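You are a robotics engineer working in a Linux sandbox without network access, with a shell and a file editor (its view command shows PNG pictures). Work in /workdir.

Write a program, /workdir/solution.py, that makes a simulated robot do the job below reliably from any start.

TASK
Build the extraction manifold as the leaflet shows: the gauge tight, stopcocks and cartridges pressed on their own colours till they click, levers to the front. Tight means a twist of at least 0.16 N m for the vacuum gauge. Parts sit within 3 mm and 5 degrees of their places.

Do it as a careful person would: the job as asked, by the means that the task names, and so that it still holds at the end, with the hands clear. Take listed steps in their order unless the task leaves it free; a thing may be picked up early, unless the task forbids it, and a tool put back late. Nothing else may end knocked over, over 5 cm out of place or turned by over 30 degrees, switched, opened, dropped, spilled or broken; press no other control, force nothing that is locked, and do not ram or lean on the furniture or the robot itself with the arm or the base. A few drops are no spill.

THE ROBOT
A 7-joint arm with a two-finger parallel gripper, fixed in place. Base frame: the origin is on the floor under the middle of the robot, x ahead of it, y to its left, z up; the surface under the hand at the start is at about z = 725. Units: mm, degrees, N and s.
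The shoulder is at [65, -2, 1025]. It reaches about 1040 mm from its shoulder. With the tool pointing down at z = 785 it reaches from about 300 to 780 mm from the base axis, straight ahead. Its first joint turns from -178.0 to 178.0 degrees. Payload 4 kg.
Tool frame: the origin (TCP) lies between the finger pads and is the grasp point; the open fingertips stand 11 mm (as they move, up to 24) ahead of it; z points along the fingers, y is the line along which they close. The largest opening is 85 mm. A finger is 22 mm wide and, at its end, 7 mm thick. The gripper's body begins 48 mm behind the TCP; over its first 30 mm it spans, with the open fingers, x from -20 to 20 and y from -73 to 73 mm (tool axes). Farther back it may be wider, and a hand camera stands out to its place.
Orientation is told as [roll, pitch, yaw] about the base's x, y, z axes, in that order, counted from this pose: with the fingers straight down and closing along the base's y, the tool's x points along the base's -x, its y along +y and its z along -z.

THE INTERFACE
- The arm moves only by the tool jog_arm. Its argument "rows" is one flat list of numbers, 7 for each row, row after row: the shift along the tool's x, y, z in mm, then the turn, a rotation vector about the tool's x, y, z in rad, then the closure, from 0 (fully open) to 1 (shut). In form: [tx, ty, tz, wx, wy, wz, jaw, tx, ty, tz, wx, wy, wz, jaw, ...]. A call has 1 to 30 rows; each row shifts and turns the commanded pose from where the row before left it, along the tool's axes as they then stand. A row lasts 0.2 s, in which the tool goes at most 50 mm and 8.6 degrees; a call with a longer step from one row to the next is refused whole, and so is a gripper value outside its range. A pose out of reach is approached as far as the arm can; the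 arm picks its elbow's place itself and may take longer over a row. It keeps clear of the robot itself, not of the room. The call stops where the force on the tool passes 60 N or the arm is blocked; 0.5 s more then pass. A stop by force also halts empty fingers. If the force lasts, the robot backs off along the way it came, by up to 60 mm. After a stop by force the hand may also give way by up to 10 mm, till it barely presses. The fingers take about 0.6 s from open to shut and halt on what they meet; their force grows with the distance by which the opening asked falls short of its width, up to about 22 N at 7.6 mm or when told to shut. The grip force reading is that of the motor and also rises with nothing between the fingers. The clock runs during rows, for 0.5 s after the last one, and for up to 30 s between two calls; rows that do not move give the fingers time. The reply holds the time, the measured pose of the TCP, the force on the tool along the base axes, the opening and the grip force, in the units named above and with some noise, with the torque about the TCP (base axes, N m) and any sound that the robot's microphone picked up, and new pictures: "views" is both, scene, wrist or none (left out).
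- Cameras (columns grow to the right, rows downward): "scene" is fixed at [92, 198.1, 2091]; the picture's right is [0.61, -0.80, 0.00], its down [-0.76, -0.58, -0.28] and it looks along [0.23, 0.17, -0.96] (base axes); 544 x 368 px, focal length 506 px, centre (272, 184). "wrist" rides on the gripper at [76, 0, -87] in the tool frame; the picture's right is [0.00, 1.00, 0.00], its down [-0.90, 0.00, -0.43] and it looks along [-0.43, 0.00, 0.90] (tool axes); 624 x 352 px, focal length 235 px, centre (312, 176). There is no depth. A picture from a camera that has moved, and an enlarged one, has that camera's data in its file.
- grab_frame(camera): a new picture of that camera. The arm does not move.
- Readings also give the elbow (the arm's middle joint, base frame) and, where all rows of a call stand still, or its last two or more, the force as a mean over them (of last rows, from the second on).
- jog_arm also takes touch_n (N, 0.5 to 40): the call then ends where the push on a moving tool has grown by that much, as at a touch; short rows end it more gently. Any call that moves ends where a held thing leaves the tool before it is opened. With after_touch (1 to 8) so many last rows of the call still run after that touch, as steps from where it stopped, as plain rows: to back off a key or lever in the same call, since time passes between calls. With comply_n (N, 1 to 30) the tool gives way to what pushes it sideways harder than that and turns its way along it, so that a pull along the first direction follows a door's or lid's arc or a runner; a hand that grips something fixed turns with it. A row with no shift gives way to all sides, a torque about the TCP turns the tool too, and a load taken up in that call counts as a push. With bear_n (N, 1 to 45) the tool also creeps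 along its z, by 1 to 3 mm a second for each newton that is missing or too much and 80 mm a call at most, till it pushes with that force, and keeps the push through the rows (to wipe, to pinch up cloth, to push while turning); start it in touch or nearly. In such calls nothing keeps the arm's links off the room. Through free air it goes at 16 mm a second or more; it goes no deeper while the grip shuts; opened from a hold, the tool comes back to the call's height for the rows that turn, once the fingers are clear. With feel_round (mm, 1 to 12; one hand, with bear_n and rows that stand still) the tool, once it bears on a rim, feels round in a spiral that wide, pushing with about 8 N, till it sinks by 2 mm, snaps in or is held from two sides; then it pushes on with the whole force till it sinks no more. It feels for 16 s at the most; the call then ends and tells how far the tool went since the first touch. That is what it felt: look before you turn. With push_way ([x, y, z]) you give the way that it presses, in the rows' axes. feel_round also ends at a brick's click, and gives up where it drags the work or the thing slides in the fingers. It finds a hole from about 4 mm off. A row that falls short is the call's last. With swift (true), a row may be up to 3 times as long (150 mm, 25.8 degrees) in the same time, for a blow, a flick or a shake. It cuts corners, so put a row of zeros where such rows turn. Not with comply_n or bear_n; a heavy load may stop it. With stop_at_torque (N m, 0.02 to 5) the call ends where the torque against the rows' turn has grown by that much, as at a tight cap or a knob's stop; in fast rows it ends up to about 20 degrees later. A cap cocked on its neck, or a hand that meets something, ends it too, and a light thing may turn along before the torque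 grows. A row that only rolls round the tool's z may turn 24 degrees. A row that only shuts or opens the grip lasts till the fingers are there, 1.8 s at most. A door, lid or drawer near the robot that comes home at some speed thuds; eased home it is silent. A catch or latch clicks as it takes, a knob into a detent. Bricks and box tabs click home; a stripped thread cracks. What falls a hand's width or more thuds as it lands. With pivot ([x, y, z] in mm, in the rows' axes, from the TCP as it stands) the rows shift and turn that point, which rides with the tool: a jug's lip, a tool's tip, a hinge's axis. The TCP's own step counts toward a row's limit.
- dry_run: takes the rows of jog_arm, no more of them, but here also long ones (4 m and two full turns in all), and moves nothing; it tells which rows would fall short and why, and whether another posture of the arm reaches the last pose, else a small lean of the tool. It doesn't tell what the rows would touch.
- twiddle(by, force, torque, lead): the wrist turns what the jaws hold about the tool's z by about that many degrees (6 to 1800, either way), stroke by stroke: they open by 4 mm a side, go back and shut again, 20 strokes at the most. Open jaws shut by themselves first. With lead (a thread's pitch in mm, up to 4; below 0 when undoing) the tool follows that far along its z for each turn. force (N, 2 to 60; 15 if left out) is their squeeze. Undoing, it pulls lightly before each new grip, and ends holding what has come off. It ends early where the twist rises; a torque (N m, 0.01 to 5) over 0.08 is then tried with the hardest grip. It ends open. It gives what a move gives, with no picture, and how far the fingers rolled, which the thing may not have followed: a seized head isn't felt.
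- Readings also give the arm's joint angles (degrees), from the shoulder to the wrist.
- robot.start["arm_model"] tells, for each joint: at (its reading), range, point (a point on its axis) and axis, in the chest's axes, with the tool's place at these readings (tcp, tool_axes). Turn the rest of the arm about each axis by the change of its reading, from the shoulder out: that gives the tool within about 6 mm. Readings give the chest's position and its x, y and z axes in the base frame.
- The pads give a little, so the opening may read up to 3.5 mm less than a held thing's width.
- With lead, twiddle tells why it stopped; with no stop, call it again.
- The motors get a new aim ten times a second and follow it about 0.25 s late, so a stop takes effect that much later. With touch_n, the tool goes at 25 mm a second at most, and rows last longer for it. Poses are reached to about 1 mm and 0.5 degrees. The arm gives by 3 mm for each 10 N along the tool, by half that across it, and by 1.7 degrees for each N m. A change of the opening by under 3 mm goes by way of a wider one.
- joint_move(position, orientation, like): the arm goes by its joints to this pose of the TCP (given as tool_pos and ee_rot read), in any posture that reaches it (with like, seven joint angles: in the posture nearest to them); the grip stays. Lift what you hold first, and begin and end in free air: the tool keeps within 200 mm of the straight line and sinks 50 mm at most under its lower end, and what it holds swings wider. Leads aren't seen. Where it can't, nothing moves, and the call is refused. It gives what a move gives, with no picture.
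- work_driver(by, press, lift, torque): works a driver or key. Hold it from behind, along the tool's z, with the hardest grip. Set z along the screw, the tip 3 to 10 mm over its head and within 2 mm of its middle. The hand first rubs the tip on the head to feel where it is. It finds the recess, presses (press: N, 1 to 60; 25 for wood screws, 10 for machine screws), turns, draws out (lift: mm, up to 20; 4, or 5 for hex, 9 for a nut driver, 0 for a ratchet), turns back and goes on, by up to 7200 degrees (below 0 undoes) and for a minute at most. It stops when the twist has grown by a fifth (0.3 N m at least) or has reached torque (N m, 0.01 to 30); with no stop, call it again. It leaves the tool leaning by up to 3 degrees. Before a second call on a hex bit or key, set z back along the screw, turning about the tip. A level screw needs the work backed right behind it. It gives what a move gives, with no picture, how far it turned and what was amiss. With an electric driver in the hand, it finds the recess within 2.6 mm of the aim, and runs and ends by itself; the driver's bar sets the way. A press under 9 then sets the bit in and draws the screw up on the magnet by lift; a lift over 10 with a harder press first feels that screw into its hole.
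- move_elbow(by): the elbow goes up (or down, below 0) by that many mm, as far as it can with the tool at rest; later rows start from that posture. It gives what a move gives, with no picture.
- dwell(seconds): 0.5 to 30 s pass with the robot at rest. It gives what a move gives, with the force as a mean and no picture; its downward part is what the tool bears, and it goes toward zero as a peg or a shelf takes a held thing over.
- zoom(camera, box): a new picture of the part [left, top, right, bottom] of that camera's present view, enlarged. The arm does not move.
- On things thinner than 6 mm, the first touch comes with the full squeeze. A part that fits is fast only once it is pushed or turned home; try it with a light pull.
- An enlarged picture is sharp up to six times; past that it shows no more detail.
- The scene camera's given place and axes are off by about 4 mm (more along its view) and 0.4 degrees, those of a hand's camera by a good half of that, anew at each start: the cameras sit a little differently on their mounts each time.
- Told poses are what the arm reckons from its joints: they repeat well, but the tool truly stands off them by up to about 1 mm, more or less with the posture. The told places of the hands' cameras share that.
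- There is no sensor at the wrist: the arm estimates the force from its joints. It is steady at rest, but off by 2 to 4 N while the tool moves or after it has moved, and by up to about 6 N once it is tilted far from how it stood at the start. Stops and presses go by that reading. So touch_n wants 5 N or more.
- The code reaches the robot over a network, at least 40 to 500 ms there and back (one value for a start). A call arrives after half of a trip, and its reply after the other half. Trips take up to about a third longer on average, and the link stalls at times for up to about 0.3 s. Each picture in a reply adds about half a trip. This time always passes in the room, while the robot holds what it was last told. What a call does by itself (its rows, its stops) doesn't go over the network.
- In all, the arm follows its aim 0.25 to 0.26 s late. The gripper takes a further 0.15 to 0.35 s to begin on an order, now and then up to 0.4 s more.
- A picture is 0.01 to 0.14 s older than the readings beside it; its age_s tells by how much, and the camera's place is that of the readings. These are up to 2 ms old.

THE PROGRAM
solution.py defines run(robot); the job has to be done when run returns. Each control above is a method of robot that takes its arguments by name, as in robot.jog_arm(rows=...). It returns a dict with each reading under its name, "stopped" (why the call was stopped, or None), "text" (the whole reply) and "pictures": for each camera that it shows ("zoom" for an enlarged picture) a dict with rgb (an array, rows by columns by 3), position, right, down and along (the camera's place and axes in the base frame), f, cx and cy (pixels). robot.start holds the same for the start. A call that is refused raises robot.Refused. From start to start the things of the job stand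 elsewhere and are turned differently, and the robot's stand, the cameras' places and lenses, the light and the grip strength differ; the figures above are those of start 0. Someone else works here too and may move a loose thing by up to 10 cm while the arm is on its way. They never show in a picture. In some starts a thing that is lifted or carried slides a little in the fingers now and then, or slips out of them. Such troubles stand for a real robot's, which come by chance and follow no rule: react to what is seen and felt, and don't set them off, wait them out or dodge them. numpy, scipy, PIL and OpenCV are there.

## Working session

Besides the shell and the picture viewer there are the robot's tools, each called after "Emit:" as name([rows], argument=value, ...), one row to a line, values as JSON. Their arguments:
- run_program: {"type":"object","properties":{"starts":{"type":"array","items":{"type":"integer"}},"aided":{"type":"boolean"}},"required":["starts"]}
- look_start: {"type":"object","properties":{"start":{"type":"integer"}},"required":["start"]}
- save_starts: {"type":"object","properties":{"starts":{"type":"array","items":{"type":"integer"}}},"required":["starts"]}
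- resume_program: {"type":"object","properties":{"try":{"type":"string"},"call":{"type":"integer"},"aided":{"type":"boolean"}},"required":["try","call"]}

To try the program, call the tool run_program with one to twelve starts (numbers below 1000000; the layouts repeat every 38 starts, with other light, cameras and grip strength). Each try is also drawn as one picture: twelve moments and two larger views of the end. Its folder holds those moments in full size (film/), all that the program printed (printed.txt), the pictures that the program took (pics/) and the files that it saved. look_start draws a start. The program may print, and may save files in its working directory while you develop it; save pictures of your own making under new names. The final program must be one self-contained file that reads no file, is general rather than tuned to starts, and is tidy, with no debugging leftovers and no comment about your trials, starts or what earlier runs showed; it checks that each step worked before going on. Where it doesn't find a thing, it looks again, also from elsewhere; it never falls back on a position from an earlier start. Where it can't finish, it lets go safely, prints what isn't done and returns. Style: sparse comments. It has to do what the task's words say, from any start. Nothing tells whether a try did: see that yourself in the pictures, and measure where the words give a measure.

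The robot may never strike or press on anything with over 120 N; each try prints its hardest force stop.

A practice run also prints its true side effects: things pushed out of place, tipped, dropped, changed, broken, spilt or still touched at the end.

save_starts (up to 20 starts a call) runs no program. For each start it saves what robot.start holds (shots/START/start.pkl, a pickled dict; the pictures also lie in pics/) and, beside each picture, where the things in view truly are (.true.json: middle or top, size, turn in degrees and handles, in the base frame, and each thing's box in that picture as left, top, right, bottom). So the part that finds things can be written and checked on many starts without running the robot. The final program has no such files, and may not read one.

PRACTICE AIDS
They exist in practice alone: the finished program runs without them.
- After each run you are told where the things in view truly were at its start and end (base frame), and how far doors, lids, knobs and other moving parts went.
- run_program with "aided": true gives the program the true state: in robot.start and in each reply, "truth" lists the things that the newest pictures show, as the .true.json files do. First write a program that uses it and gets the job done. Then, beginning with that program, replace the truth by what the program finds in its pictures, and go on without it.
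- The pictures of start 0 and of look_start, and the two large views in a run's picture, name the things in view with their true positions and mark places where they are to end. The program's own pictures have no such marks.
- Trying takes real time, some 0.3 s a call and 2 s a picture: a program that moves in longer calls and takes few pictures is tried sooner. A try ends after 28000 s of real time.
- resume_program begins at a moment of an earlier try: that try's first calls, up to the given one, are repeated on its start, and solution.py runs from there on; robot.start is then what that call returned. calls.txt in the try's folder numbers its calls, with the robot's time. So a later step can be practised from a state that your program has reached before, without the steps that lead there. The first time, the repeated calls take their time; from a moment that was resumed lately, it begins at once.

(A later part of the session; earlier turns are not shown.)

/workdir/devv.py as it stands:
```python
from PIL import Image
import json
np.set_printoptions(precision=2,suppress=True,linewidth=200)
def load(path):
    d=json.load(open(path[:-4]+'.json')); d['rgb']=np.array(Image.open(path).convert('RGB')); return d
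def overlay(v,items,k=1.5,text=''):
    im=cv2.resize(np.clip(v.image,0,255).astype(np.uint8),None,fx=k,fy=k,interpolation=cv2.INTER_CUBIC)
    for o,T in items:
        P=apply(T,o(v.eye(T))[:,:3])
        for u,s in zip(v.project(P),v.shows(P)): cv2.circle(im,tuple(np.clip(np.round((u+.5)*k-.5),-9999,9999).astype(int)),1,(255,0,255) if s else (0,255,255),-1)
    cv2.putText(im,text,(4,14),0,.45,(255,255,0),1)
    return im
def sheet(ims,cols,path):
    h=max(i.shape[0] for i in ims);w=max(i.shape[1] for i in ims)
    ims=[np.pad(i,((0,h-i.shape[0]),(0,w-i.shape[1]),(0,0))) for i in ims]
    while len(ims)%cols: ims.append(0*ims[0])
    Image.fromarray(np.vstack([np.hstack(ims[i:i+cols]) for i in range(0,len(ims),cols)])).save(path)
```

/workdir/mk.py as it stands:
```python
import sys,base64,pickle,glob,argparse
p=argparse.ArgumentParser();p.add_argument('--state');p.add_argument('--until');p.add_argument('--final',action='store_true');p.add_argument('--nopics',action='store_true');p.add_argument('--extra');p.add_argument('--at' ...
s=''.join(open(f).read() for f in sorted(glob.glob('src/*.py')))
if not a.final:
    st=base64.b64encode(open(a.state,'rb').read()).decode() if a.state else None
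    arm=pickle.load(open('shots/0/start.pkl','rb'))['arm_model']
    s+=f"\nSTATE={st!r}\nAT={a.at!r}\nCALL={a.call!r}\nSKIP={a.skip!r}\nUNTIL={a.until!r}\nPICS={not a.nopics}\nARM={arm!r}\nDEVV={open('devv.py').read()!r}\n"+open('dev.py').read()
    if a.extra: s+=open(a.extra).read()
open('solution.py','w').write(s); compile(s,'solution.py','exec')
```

View /workdir/tmp/m.png

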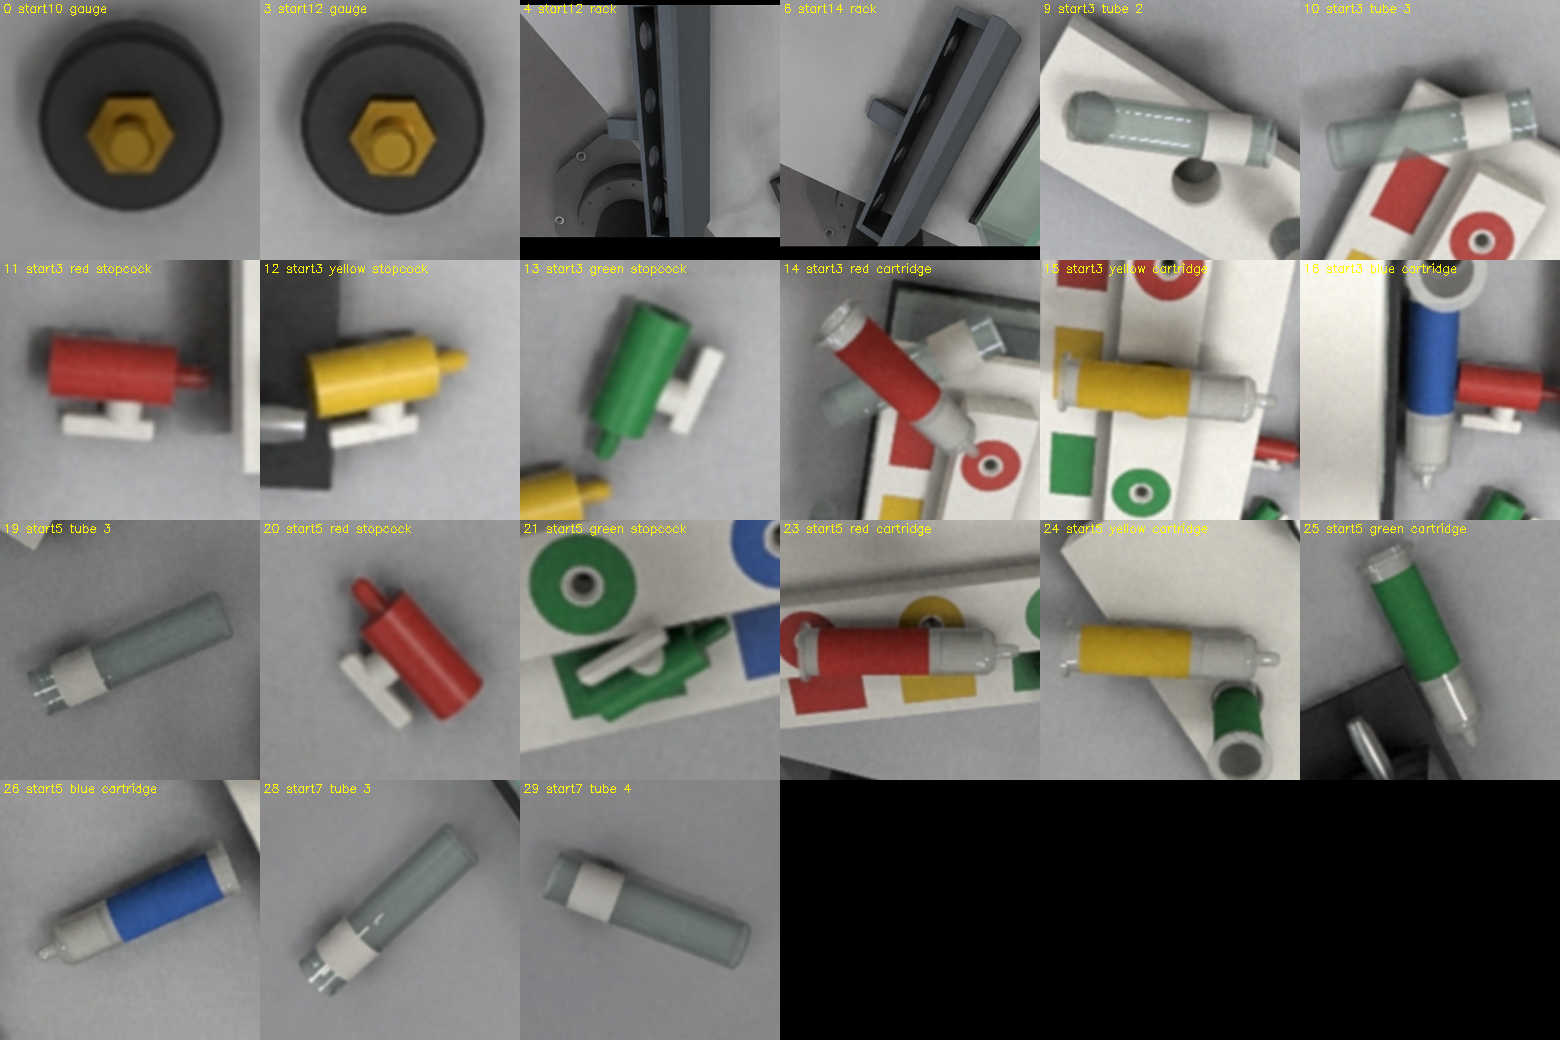

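```bash
cd /workdir && wc -l src/*.py mk.py dev.py && cat src/a_vision.py
```

```text
  463 src/a_vision.py
  234 src/b_arm.py
  654 src/c_job.py
    9 mk.py
   93 dev.py
 1453 total
"""Builds the extraction manifold: gauge, rack, tubes, lid, stopcocks, cartridges.

Lengths are in mm and angles in degrees. A pose is a 4 x 4 matrix; a part's own frame
has its origin in the middle of its underside, with z up.
"""
import itertools
from contextlib import suppress
from functools import cached_property, partial

import cv2
import numpy as np
from scipy.optimize import least_squares
from scipy.spatial.transform import Rotation

BENCH = 725.0
ROW = (-63.0, -21.0, 21.0, 63.0)
PORTS = dict(zip(("red", "yellow", "green", "blue"), ROW))


class Trouble(Exception):
    """A step did not work out."""


# ---------------------------------------------------------------- geometry

def pose(x=0.0, y=0.0, z=0.0, yaw=0.0):
    c, s = np.cos(np.radians(yaw)), np.sin(np.radians(yaw))
    return np.array([[c, -s, 0, x], [s, c, 0, y], [0, 0, 1, z], [0, 0, 0, 1]], float)


def nudge(v):
    """The pose, or poses, for a shift and a rotation vector."""
    v = np.array(v, float)
    T = np.zeros(v.shape[:-1] + (4, 4))
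    T[..., :3, :3] = Rotation.from_rotvec(v[..., 3:], degrees=True).as_matrix()
    T[..., :3, 3] = v[..., :3]
    T[..., 3, 3] = 1
    return T


def difference(A, B):
    """The nudge that takes A to B, in A's axes."""
    D = inv(A) @ B
    return np.r_[D[:3, 3], Rotation.from_matrix(D[:3, :3]).as_rotvec(degrees=True)]


def inv(T):
    return np.linalg.inv(T)


def apply(T, points):
    return np.asarray(points, float) @ T[:3, :3].T + T[:3, 3]


def raised(T, by):
    return pose(z=by) @ T


def bearing(v):
    return np.degrees(np.arctan2(v[1], v[0]))


def yaw_of(T):
    return bearing(T[:2, 0])


def tilt_of(T):
    return np.degrees(np.arccos(np.clip(T[2, 2], -1, 1)))


def wrap(angle):
    return (angle + 180) % 360 - 180


def unit(v):
    return v / (np.linalg.norm(v, axis=-1, keepdims=True) + 1e-12)


def behind(eye, points, low, high):
    """Which points a box hides from the eye."""
    way = points - eye + 1e-9
    a, b = (np.array(low) - eye) / way, (np.array(high) - eye) / way
    enter, leave = np.minimum(a, b).max(-1), np.maximum(a, b).min(-1)
    return (enter < leave) & (leave > 0) & (enter < 0.99)


# ---------------------------------------------------------------- outlines
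# An outline has a row for each edge point: its place, its direction, and the mix of
# red, green and blue that is higher on its left side. It depends on where the eye is.

LIGHT = np.full(3, 1 / 3)
DARK = -LIGHT
CREAM = np.array([0.9, 0.4, -0.5])
TEAL = np.array([-1.6, 1.3, 0.3])
EITHER = np.zeros(3)
HUES = {"red": np.array([1, -0.8, -0.2]), "yellow": np.array([0.4, 0.6, -1]),
        "green": np.array([-0.8, 1, -0.2]), "blue": np.array([-0.6, -0.4, 1])}
ABOVE = np.array([0.0, 1.0, 1e4])


def line(a, b, mix, n):
    a, b = np.array(a, float), np.array(b, float)
    t = (np.arange(n)[:, None] + 0.5) / n
    return np.hstack([a + t * (b - a), np.tile(np.r_[unit(b - a), mix], (n, 1))])


def rectangle(x, y, z, a, b, mix, gap=6.0):
    corners = np.array([(x - a, y - b, z), (x + a, y - b, z), (x + a, y + b, z), (x - a, y + b, z)])
    return np.vstack([line(p, q, mix, max(3, int(np.linalg.norm(q - p) / gap)))
                      for p, q in zip(corners, np.roll(corners, -1, 0))])


def arc(x, y, z, r, mix, n=16, middle=0.0, half=np.pi):
    t = middle + half * ((np.arange(n) + 0.5) * 2 / n - 1)
    return np.c_[x + r * np.cos(t), y + r * np.sin(t), z + 0 * t,
                 -np.sin(t), np.cos(t), 0 * t, np.tile(mix, (n, 1))]


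def barrel(eye, r, low, high, mix, band=False, n=12):
    """The contour of a cylinder, or of a band round one."""
    near = np.arctan2(eye[1], eye[0])
    half = np.arccos(min(0.99, r / (np.hypot(*eye[:2]) + 1e-6)))
    left, right = (r * np.array([np.cos(a), np.sin(a)]) for a in (near + half, near - half))
    edges = [line([*left, low], [*left, high], mix, n), line([*right, high], [*right, low], mix, n)]
    for z, sign in ((low, 1), (high, -1)):
        if band or sign * (eye[2] - z) > 0:
            edges.append(arc(0, 0, z, r, sign * mix, n, near, half))
        else:
            edges.append(arc(0, 0, z, r, -sign * mix, n, near + np.pi, np.pi - half))
    return np.vstack(edges)


def unhidden(eye, edges, *boxes):
    edges = np.vstack(edges)
    for low, high in boxes:
        edges = edges[~behind(eye, edges[:, :3], low, high)]
    return edges


def tank_outline(eye):
    plate = rectangle(33, 0, 3, 133, 44, DARK)
    return unhidden(eye, [rectangle(0, 0, 93, 96, 40, TEAL), rectangle(0, 0, 93, 90, 34, -TEAL),
                          plate[plate[:, 0] > 100], rectangle(146, 0, 41.6, 15.8, 15.8, LIGHT)],
                    ((126, -20, 3), (166, 20, 41)))


def rack_outline(eye):
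    base = rectangle(0, 0, 7.9, 89.6, 33.3, DARK)
    base[np.cross(base[:, 3:6], eye - base[:, :3])[:, 2] < 0, 2] = 3.5
    return unhidden(eye, [base, rack_deck_outline(eye)], ((-86, -15, 9), (86, 15, 36.5)), ((-8, -5, 38), (8, 5, 71)))


def rack_deck_outline(eye):
    holes = [arc(x, 0, 36.75, 8.65, DARK if eye is ABOVE else EITHER) for x in ROW]
    return unhidden(eye, [rectangle(0, 0, 37.5, 86, 14.75, EITHER)] + holes, ((-8, -5, 38), (8, 5, 71)))


def row_of_holes(eye, z, r):
    return np.vstack([arc(x, 0, z, r, DARK, 8, np.arctan2(eye[1], eye[0] - x), np.pi if eye is ABOVE else 1.4)
                      for x in ROW])


def stand_outline(eye):
    top = unhidden(eye, [rectangle(0, 0, 26, 83.8, 21.9, CREAM, 4)], *[((x - 8, -8, 27), (x + 8, 8, 71)) for x in ROW])
    return np.vstack([top, row_of_holes(eye, 26, 8.8)])


def lid_outline(eye):
    edges = [rectangle(0, 0, 13.7, 97.7, 41.8, CREAM, 12)]
    for colour, x in PORTS.items():
        hue = HUES[colour]
        edges += [arc(x, 0, 28, 10.9, hue, 24), arc(x, 0, 28, 4.3, -hue, 8),
                  rectangle(x, -27.5, 14, 13.9, 8.4, hue)]
    return unhidden(eye, edges, ((-84, -13, 14), (84, 13, 27.5)))


def tray_outline(eye):
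    top = unhidden(eye, [rectangle(0, 4, 28, 83.8, 69.8, CREAM)], ((-20, 34, 33), (20, 74, 51)))
    return np.vstack([top, row_of_holes(eye, 28, 9)])


def above(outline, z):
    def upper(eye):
        rows = outline(eye)
        return rows[rows[:, 2] > z]
    return upper


def level_edges(outline):
    def level(eye):
        rows = outline(eye)
        return rows[np.abs(rows[:, 5]) < 0.5]
    return level


def carried(outline, T):
    """The outline of a thing that lies at T in another frame."""
    def moved(eye):
        rows = outline(apply(inv(T), eye))
        return np.c_[apply(T, rows[:, :3]), rows[:, 3:6] @ T[:3, :3].T, rows[:, 6:]]
    return moved


def gauge_outline(eye):
    return np.vstack([arc(0, 0, 32.2, 18.05, LIGHT, 48), arc(0, 0, 32.6, 1.8, DARK, 8),
                      barrel(eye, 19.9, 17.4, 31.1, DARK)])


def tube_outline(eye):
    near = np.arctan2(eye[1], eye[0])
    label = [arc(0, 0, z, 8.15, mix, 12, near + side, 1.2)
             for z, side, mix in ((44, 0, EITHER), (58, 0, EITHER), (44, np.pi, EITHER), (58, np.pi, DARK))]
    return np.vstack([arc(0, 0, 66, 6.8, DARK, 24), arc(0, 0, 66, 8, LIGHT, 24), barrel(eye, 8, 0.7, 66, EITHER)[:36]] + label)


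def stopcock_outline(colour):
    def outline(eye):
        return unhidden(eye, [barrel(eye, 6.5, 8, 34, HUES[colour])[:36], arc(0, 0, 34, 3.75, DARK),
                              arc(0, 0, 32.7, 2.5, DARK), arc(0, 0, 34, 6.45, EITHER, 24)],
                        ((-2, -16, 12), (2, -11, 30)), ((-4, -12, 15), (4, -6.6, 23)))
    return outline


def cartridge_outline(colour):
    def outline(eye):
        band = unhidden(eye, [barrel(eye, 7.6, 29, 62, HUES[colour], True, 16)[:48]], ((-9, -9, 68), (9, 9, 70)))
        return np.vstack([band, arc(0, 0, 70, 6.37, DARK, 24), arc(0, 0, 70, 9.5, EITHER, 16)])
    return outline


# ---------------------------------------------------------------- pictures

def white_balance(rgb):
    pixels = rgb.reshape(-1, 3).astype(np.float32) + 1
    level = pixels.mean(1)
    usable = (level >= np.median(level)) & (pixels.max(1) < 250)
    if usable.sum() < 100:
        return np.ones(3, np.float32)
    return 1 / np.median(pixels[usable] / level[usable, None], axis=0)


def sample(image, pixels, how=cv2.INTER_LINEAR):
    return cv2.remap(image, pixels.astype(np.float32), None, how, borderMode=cv2.BORDER_REPLICATE)


def slopes(image, mix, blur, floor):
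    """The direction in which a mix of colours grows; it fades out where the slope is weak."""
    level = cv2.GaussianBlur(image.mean(2), (0, 0), 3 * blur) + 15
    plane = cv2.GaussianBlur(image @ np.float32(mix if np.any(mix) else LIGHT), (0, 0), blur)
    g = np.dstack([cv2.Sobel(plane, -1, 1, 0), cv2.Sobel(plane, -1, 0, 1)]) * (blur / 8 / level[..., None])
    return g / np.sqrt((g * g).sum(2, keepdims=True) + floor ** 2)


class View:
    """A picture with its camera. Boxes in `blinds` hide what is behind them, those in `linkage` only where it is black."""

    def __init__(self, picture, gains):
        self.told = np.eye(4)
        axes = np.array([picture["right"], picture["down"], picture["along"]], float).T
        self.told[:3, :3] = Rotation.from_matrix(axes).as_matrix()
        self.told[:3, 3] = picture["position"]
        self.T = self.told
        self.f = picture["f"]
        self.centre = np.array([picture["cx"], picture["cy"]]) - 0.5
        self.image = cv2.GaussianBlur(np.float32(picture["rgb"]) * np.float32(gains), (0, 0), 0.7)
        self.size = np.array(self.image.shape[1::-1])
        self.blinds, self.linkage = [], []

    def project(self, points):
        q = (points - self.T[:3, 3]) @ self.T[:3, :3]
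        return self.f * q[..., :2] / np.maximum(q[..., 2:], 1) + self.centre

    def on_plane(self, pixels, z):
        q = (np.asarray(pixels, float) - self.centre) / self.f
        rays = q @ self.T[:3, :2].T + self.T[:3, 2]
        return self.T[:3, 3] + rays * (z - self.T[2, 3]) / np.minimum(rays[..., 2:], -0.05)

    def eye(self, T):
        return apply(inv(T), self.T[:3, 3])

    def scale(self, point):
        """Pixels to the mm."""
        return self.f / max(30.0, (point - self.T[:3, 3]) @ self.T[:3, 2])

    def shows(self, points):
        pixels = self.project(points)
        seen = ((pixels > 3) & (pixels < self.size - 4)).all(-1)
        for T, low, high in self.blinds:
            seen &= ~behind(self.eye(T), apply(inv(T), points), low, high)
        for T, low, high in self.linkage:
            x, y = np.moveaxis(np.clip(pixels, 0, self.size - 1).astype(int), -1, 0)
            seen &= ~(behind(self.eye(T), apply(inv(T), points), low, high) & self.black[y, x])
        return seen

    @cached_property
    def black(self):
        level = self.image.max(2)
        return cv2.erode(level, np.ones((9, 9))) < 0.3 * np.percentile(level, 85)

    def colours(self, points):
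        return sample(self.image, self.project(points)[None])[0]

    def plan(self, corner, shape, step, z):
        """The picture as it falls on a level plane, and where it has something to show."""
        y, x = np.mgrid[:shape[0], :shape[1]] * step
        points = np.dstack([x + corner[0], y + corner[1], 0 * x + z])
        blur = 0.4 * step * self.scale(points[shape[0] // 2, shape[1] // 2])
        return sample(cv2.GaussianBlur(self.image, (0, 0), min(blur, 6)), self.project(points)), self.shows(points)

    def normals(self, points, ways):
        pixels = self.project(points)
        along = unit(self.project(points + 0.1 * ways) - pixels)
        return pixels, along, along[..., ::-1] * [1, -1]

    def edges(self, outline, T, reach):
        """The outline's points that have an edge within `reach` mm, those edges' pixels and their normals;
        then the level direction that each point in view would fix, which ones were found, and the reach in pixels."""
        rows = outline(self.eye(T))
        rows = rows[self.shows(apply(T, rows[:, :3]))]
        if len(rows) < 6:
            return np.zeros((0, 3)), *np.zeros((3, 0, 2)), np.zeros(0, bool), 1.0
        points, ways = apply(T, rows[:, :3]), rows[:, 3:6] @ T[:3, :3].T
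        pixels, along, left = self.normals(points, ways)
        span = max(2.5, reach * self.scale(points.mean(0)))
        offsets = np.arange(-np.ceil(span) - 1, np.ceil(span) + 1.1, 0.5)
        across = pixels[:, None] + offsets[:, None] * left[:, None]
        profile = np.mean([sample(self.image, across + k * along[:, None], cv2.INTER_CUBIC)
                           for k in (-2, -1, 0, 1, 2)], 0)
        rise = (profile[:, 4:] - profile[:, :-4]) / (profile.mean((1, 2), keepdims=True) + 15)
        offsets = offsets[2:-2]
        mix = rows[:, None, 6:]
        rise = np.where(mix.any(2), (rise * mix).sum(2), np.abs(rise.mean(2)))
        before, at, after = rise[:, :-2], rise[:, 1:-1], rise[:, 2:]
        peak = (at >= before) & (at > after) & (at > 0.025)
        merit = peak * np.sqrt(np.abs(at)) * np.exp(-0.7 * (offsets[1:-1] / span) ** 2)
        i, j = np.arange(len(rows)), merit.argmax(1)
        found = peak[i, j]
        shift = offsets[j + 1] + 0.25 * (after - before)[i, j] / np.maximum((2 * at - before - after)[i, j], 1e-9)
        fixes = unit(np.cross(ways, points - self.T[:3, 3])[:, :2])
        return rows[found, :3], (pixels + shift[:, None] * left)[found], left[found], fixes, found, span


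def search(view, outline, z, low, high, step=3.0, yaws=range(0, 360, 4), count=4):
    """The likeliest upright poses of a thing standing at height z between two corners."""
    rows = outline(ABOVE)
    rows = rows[::1 + len(rows) // 130]
    pad = int(np.linalg.norm(rows[:, :2], axis=1).max() / step) + 2
    w, h = (np.subtract(high, low) / step).astype(int) + 1
    plans, fields = {}, {}
    keys = [(2 * round(row[2] / 2), *row[6:]) for row in rows]
    for key in set(keys):
        if key[0] not in plans:
            plans[key[0]] = view.plan(np.subtract(low, pad * step), (h + 2 * pad, w + 2 * pad), step, z + key[0])
        image, seen = plans[key[0]]
        fields[key] = cv2.split(slopes(image, key[1:], 0.9, 0.015) * seen[..., None])
    best, best_yaw = np.full((h, w), -1, np.float32), np.zeros((h, w))
    for yaw in yaws:
        turn = pose(yaw=yaw)[:2, :2]
        places = np.round(rows[:, :2] @ turn.T / step).astype(int) + pad
        lefts = np.c_[-rows[:, 4], rows[:, 3]] @ turn.T / len(rows)
        total = np.zeros((h, w), np.float32)
        for key, (x, y), left in zip(keys, places, lefts):
            if any(key[1:]):
                for field, share in zip(fields[key], left):
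                    cv2.scaleAdd(field[y:y + h, x:x + w], share, total, total)
        best_yaw[total > best] = yaw
        best = np.maximum(best, total)
    found = []
    for _ in range(count):
        y, x = np.unravel_index(best.argmax(), best.shape)
        found.append(pose(low[0] + x * step, low[1] + y * step, z, best_yaw[y, x]))
        cv2.circle(best, (int(x), int(y)), 2, -1, -1)
    return found


def best_of(view, outline, poses, grain):
    """The pose, of many about `grain` mm apart, whose outline suits the picture best."""
    middle = poses[len(poses) // 2]
    rows = outline(view.eye(middle))
    blur = max(1.0, 0.6 * grain * view.scale(apply(middle, rows[:, :3].mean(0))))
    score = np.zeros(len(poses))
    turns = poses[:, :3, :3].transpose(0, 2, 1)
    for mix in np.unique(rows[:, 6:], axis=0):
        part = rows[(rows[:, 6:] == mix).all(1)]
        pixels, _, left = view.normals(part[:, :3] @ turns + poses[:, None, :3, 3], part[:, 3:6] @ turns)
        agree = (sample(slopes(view.image, mix, blur, 0.02), pixels) * left).sum(2) ** 3
        agree *= ((pixels > 0) & (pixels < view.size)).all(2)
        score += (agree if mix.any() else 0.6 * np.abs(agree)).sum(1)
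    return poses[score.argmax()]


def fit(view, outline, T, slack, reaches=(4, 2.5, 1.5, 0.8), prior=None):
    """Lays an outline on the picture's edges. `slack` is how far each of the pose's six
    numbers may be off the prior. Gives the pose and the share of edges that match, in the
    direction where fewest do."""
    prior = T if prior is None else prior
    slack = np.maximum(slack, 1e-3)
    probes = nudge(0.01 * np.eye(6))
    share = 0.0
    for reach in reaches:
        points, pixels, left, shown, found, span = view.edges(outline, T, reach)
        if len(points) < 6:
            return T, 0.0

        def misses(at):
            return ((view.project(apply(at, points)) - pixels) * left).sum(1)

        for width in np.array([0.6, 0.4, 0.25, 0.18, 0.18]) * span:
            miss = misses(T)
            J = np.stack([(misses(T @ probe) - miss) / 0.01 for probe in probes], 1)
            weight = 1 / (1 + (miss / width) ** 2) ** 2
            H = J.T @ (weight[:, None] * J) + np.diag(slack ** -2.0)
            T = T @ nudge(-np.linalg.solve(H, J.T @ (weight * miss) + difference(prior, T) / slack ** 2))
        close = max(1.0, max(0.25, 0.45 * reach) * view.scale(apply(T, points.mean(0))))
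        matched = shown[found][np.abs(misses(T)) < close]
        share = np.linalg.eigvals(np.linalg.solve(shown.T @ shown + 1.5 * np.eye(2), matched.T @ matched)).real.min()
        share *= min(1.0, len(shown) / (0.4 * len(outline(view.eye(T)))))
    return T, share


def agreement(view, outline, T, close=0.25):
    """The share of an outline that lies on edges."""
    points, pixels, left, shown, *_ = view.edges(outline, T, 2 * close)
    misses = ((view.project(apply(T, points)) - pixels) * left).sum(1)
    return (np.abs(misses) < max(1.0, close * view.scale(T[:3, 3]))).sum() / max(len(shown), 30)


def find_lever(view, T, span):
    """A stopcock's pose, turned to where a bar as wide as its lever stands out from both sides."""
    crest = [(-11.4, z) for z in (26, 27.5, 29)] + [(y, 30.7) for y in (-12.3, -13.1, -13.9, -14.7)]
    points = [(x + dx, y, z) for y, z in crest for x in (-2, -1, 1, 2) for dx in (-0.3, 0, 0.3)]
    turns = np.arange(-span, span + 0.1, 0.25)
    seen = np.array([view.colours(apply(T @ pose(yaw=turn), points)) for turn in turns])
    a, b, c, d = np.log(seen.reshape(len(turns), -1, 4, 3, 3).mean(3) + 15).transpose(2, 0, 1, 3)
    score = np.sqrt(np.maximum(0, ((b - a) * (c - d)).sum(2))).sum(1)
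    weight = np.maximum(1e-9, score - 0.6 * score.max()) * (np.abs(turns - turns[score.argmax()]) < 4)
    return T @ pose(yaw=np.average(turns, weights=weight))


def calibrate(views, poses, outline):
    """The hand camera's true seat, and a thing's pose on the bench, from where it appears in several views."""
    T = pose(*np.mean(poses, 0)[:2, 3], BENCH, yaw_of(poses[0]))
    x = np.zeros(10)
    slack = np.array([3, 3, 3, 0.3, 0.3, 0.3, 20, 20, 0.3, 5])

    def place(x):
        for view in views:
            view.T = view.told @ nudge(x[:6])
        return T @ pose(*x[6:])

    seen = [view.edges(outline, fit(view, outline, at, (4, 4, 4, 0.5, 0.5, 2), (2, 1.2, 0.8))[0], 0.8)
            for view, at in zip(views, poses)]

    def misses(x):
        at = place(x)
        return np.concatenate([((view.project(apply(at, points)) - pixels) * left).sum(1)
                               for view, (points, pixels, left, *_) in zip(views, seen)])

    weight = 1.0
    for width in (3, 1.5, 1, 1):
        x = least_squares(lambda x: np.r_[0.4 * weight * misses(x), x / slack], x).x
        weight = 1 / (1 + (misses(x) / width) ** 2)
    return nudge(x[:6]), place(x), np.median(np.abs(misses(x)))
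```

```bash
cd /workdir && cat src/b_arm.py
```

```text
# ---------------------------------------------------------------- the arm

def fingertip(opening):
    """How far the fingertips stand ahead of the TCP."""
    return np.sqrt(57.5 ** 2 - (opening / 2 - 5.5) ** 2) - 33


def hand(point, heading, lean=0.0):
    """A tool pose. The camera is on the side `heading`, towards which the fingers lean."""
    return pose(*point, heading) @ nudge([0, 0, 0, 0, -lean, 0]) @ nudge([0, 0, 0, 180, 0, 0])


def heading_of(tool):
    return bearing(tool[:2, 1]) + 90


def between(A, B, share):
    return A @ nudge(share * difference(A, B))


class Slipped(Trouble):
    """The held part has left the fingers."""


class Arm:
    def __init__(self, robot):
        self.robot = robot
        self.jaw = 0.0
        self.holding = False
        self.clicks = 0
        self.read(robot.start)
        self.aim = self.now
        model = robot.start["arm_model"]
        points = np.array(model["point"]) + robot.start["chest position"]
        self.shoulder = np.r_[points[0, :2], points[1, 2]]
        self.upper = np.linalg.norm(points[3] - points[1])
        self.fore = np.linalg.norm(points[5] - points[3])
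        self.length = np.linalg.norm(np.subtract(model["tcp"], model["point"][5]))

    def read(self, reply):
        self.now = pose(*reply["tool_pos"])
        self.now[:3, :3] = Rotation.from_euler("xyz", reply["ee_rot"], degrees=True).as_matrix() * [-1, 1, -1]
        self.width = reply["gripper_width"]
        self.force = np.array(reply.get("mean force", reply["force"]))
        self.moment = np.array(reply["moment"])
        self.joints = reply["joint angles"]
        self.stopped = reply["stopped"]
        heard = "".join(line for line in reply["text"].splitlines() if line.startswith("heard"))
        self.clicks += "snap" in heard or "click" in heard

    def call(self, control, **arguments):
        try:
            self.read(getattr(self.robot, control)(**arguments))
        except self.robot.Refused as refusal:
            raise Trouble(f"the arm refused a move: {refusal}") from None

    def wrist(self, tool):
        return tool[:3, 3] - self.length * tool[:3, 2] - self.shoulder

    def forearm(self, tool):
        """Its direction, with the elbow up."""
        wrist = self.wrist(tool)
        far = np.linalg.norm(wrist)
        bend = np.arccos(np.clip((far ** 2 + self.fore ** 2 - self.upper ** 2) / (2 * far * self.fore), -1, 1))
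        rise = np.arcsin(wrist[2] / far) - bend
        return np.r_[np.cos(rise) * unit(wrist[:2]), np.sin(rise)]

    def wind(self, tool):
        """About the last joint's angle: 0 with the camera on the side away from the shoulder."""
        hinge = np.cross(self.forearm(tool), tool[:3, 2])
        x, y, _ = hinge @ tool[:3, :3] * np.sign(np.cross(self.wrist(tool), hinge)[2])
        return np.degrees(np.arctan2(x, -y))

    def spare(self, tool):
        """About how much reach is left at a pose; below 0 it can't be taken."""
        far = np.linalg.norm(self.wrist(tool))
        fold = np.degrees(np.arccos(np.clip(self.forearm(tool) @ tool[:3, 2], -1, 1)))
        return min(self.upper + self.fore - 2 - far, far - 280, 4 * (114 - fold))

    def strain(self, tool):
        """How awkward a pose is; infinite where it can't be taken, or only with the wrist bent backward."""
        spare, wind = self.spare(tool), abs(self.wind(tool))
        forward = np.cross(unit(self.wrist(tool) * [1, 1, 0]), np.cross(self.forearm(tool), tool[:3, 2]))[2]
        if spare < 0 or wind > 162 + 2.6 * np.sqrt(spare) or forward < 0.1:
            return np.inf
        return max(0.0, 18 - spare) ** 2 / 12 + max(0.0, wind - 130) ** 2 / 150 + 40 * max(0.0, 0.3 - forward)

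    def reachable(self, tool, spare=8.0):
        """The pose, leaning outward as far as it takes to reach it."""
        axis = np.cross(unit(np.r_[self.wrist(tool)[:2], 0]), [0, 0, 1])
        for lean in range(60):
            leant = tool @ nudge(np.r_[0, 0, 0, lean * axis @ tool[:3, :3]])
            if self.spare(leant) >= spare:
                return leant
        return tool

    def follow(self, path, rest=2, **options):
        """Runs through poses, one to a row. Tells whether it got to the end."""
        path = list(path) + [path[-1]] * rest
        for first in range(0, len(path), 30):
            rows = []
            for T in path[first:first + 30]:
                step = difference(self.aim, T)
                rows += [*step[:3], *np.radians(step[3:]), self.jaw]
                self.aim = T
            self.call("jog_arm", rows=[round(float(x), 6) for x in rows], **options)
            miss = difference(self.aim, self.now)
            short = bool(self.stopped) or np.linalg.norm(miss[:3]) > 6 or np.linalg.norm(miss[3:]) > 2.5
            if "row's line" in (self.stopped or ""):
                self.aim = raised(self.aim, self.now[2, 3] - self.aim[2, 3])
            elif short or "feel_round" in options:
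                self.aim = self.now
            if self.holding and (self.width < 3 or "left" in (self.stopped or "")):
                self.holding = False
                raise Slipped("it slipped out of the fingers")
            if short:
                return False
        if not options:
            self.aim = between(self.aim, self.now, 0.25)
        return True

    def straight(self, A, B, step, turn=8.0):
        way = difference(A, B)
        n = int(max(np.linalg.norm(way[:3]) / step, np.linalg.norm(way[3:]) / turn)) + 1
        return [between(A, B, (i + 1) / n) for i in range(n)]

    def go(self, tool, step=30.0, rest=2, **options):
        return self.follow(self.straight(self.aim, tool, step), rest, **options)

    def align(self, tool, point, within=0.3, tries=4):
        """Goes to a pose and corrects, till a point that rides with the tool is over its place."""
        self.go(tool, 2.0)
        for _ in range(tries):
            miss = apply(self.now, point) - apply(tool, point)
            if np.hypot(*miss[:2]) < within and abs(miss[2]) < 1 and abs(wrap(heading_of(self.now) - heading_of(tool))) < 0.6 * within:
                break
            self.aim = between(self.aim, self.now, 0.7)
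            self.follow([between(self.aim, tool, 0.5), tool])

    def route(self, tool, height):
        """Up to a height, across and down, turning the way that the wrist allows."""
        start = self.aim
        wind = self.joints[6] + wrap(self.wind(start) - self.joints[6])
        turn = self.wind(tool) - wind + wrap(bearing(self.wrist(tool)) - bearing(self.wrist(start)))
        turn += wrap(heading_of(tool) - heading_of(start) - turn)
        A, B = (raised(T, max(0.0, height - T[2, 3])) for T in (start, tool))
        level = pose(*B[:3, 3], -turn) @ pose(*-B[:3, 3]) @ B
        n = int(max(np.linalg.norm(B[:3, 3] - A[:3, 3]) / 10, abs(turn) / 2)) + 2
        across = []
        for share in np.linspace(0, 1, n):
            T = between(A, level, share)
            out = T[:2, 3] - self.shoulder[:2]
            place = self.shoulder[:2] + unit(out) * max(np.linalg.norm(out), 340)
            across.append(pose(*place, T[2, 3], share * turn) @ pose(*-T[:3, 3]) @ T)
        spare = min(8.0, max(0.0, min(self.spare(start), self.spare(tool))))
        fine = [self.reachable(T, spare) for T in self.straight(start, A, 10) + across + self.straight(B, tool, 10)]
        corners = {len(self.straight(start, A, 10)), len(fine) - len(self.straight(B, tool, 10)) - 1}
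        path, last = [], start
        for i, (T, ahead) in enumerate(zip(fine, fine[1:] + [None])):
            way = np.full(6, np.inf) if ahead is None or i in corners else difference(last, ahead)
            if np.linalg.norm(way[:3]) > 44 or np.linalg.norm(way[3:]) > 8.3:
                path += self.straight(last, T, 45, 8.4)
                last = T
        return path

    def travel(self, tool, height):
        for attempt in range(3):
            if self.follow(self.route(tool, height)):
                return
            if np.linalg.norm(self.force) > 25 or "force" in (self.stopped or ""):
                raise Trouble("the hand met something on its way")
            self.call("move_elbow", by=200)
            if attempt:
                self.go(self.reachable(raised(self.now, max(0.0, height + 70 - self.now[2, 3]))))
                over = self.reachable(raised(tool, max(0.0, height + 70 - tool[2, 3])))
                angles = Rotation.from_matrix(over[:3, :3] * [-1, 1, -1]).as_euler("xyz", degrees=True)
                like = [bearing(self.wrist(over)), 45, 0, 70, 0, 65, np.clip(self.wind(over), -170, 170)]
                self.call("joint_move", position=over[:3, 3].tolist(), orientation=angles.tolist(),
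                          like=[float(x) for x in like])
            self.aim = self.now
        raise Trouble("the arm can't get there")

    def grip(self, opening):
        self.holding = False
        self.jaw = float(np.clip(1 - opening / 85, 0, 1))
        self.call("jog_arm", rows=[0, 0, 0, 0, 0, 0, self.jaw] * 2)

    def press(self, force, rows=6, **options):
        """Bears straight down."""
        down = (-self.aim[2, :3]).tolist()
        self.follow([self.aim] * rows, 0, bear_n=force, push_way=down, **options)


# ---------------------------------------------------------------- the cameras

class Eyes:
    def __init__(self, robot, arm):
        self.robot, self.arm = robot, arm
        pictures = robot.start["pictures"]
        self.gains = {name: white_balance(pictures[name]["rgb"]) for name in ("scene", "wrist")}
        self.whole = {name: View(pictures[name], self.gains[name]) for name in ("scene", "wrist")}
        self.seat = inv(arm.now) @ self.whole["wrist"].told
        self.mount = np.eye(4)

    def look(self, camera, points=None, margin=10.0):
        """A new picture, enlarged round some points."""
        whole = self.whole[camera]
        if camera == "wrist":
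            whole.T = self.arm.now @ self.seat @ self.mount
        if points is None:
            picture = self.robot.grab_frame(camera=camera)["pictures"][camera]
        else:
            pixels = np.clip(whole.project(points), 0, whole.size)
            extent = np.ptp(pixels, axis=0) + 2 * margin * whole.scale(points.mean(0))
            size = whole.size * np.clip((extent / whole.size).max(), 1 / 6, 1)
            corner = np.clip((pixels.min(0) + pixels.max(0) - size) / 2, 0, whole.size - size)
            box = np.r_[corner, np.minimum(corner + size, whole.size)]
            picture = self.robot.zoom(camera=camera, box=box.tolist())["pictures"]["zoom"]
        view = View(picture, self.gains[camera])
        if camera == "wrist":
            view.told[:3, 3] = (self.arm.now @ self.seat)[:3, 3]
            view.T = view.told @ self.mount
            view.blinds, view.linkage = self.fingers()
        return view

    def fingers(self):
        half, tip = self.arm.width / 2 + 0.6, fingertip(self.arm.width)
        sides = [self.arm.now @ pose(yaw=side) for side in (0, 180)]
        pad = (-11, half, tip - 38), (11, half + 7.5, tip)
        back = (-9, half + 5, tip - 45), (9, half + 16, tip - 9)
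        return ([(T, *box) for T in sides for box in (pad, back)] + [(self.arm.now, (-32, -40, -90), (32, 40, -50))],
                [(T, (-20, half + 3, -60), (20, 75, tip - 36)) for T in sides])
```

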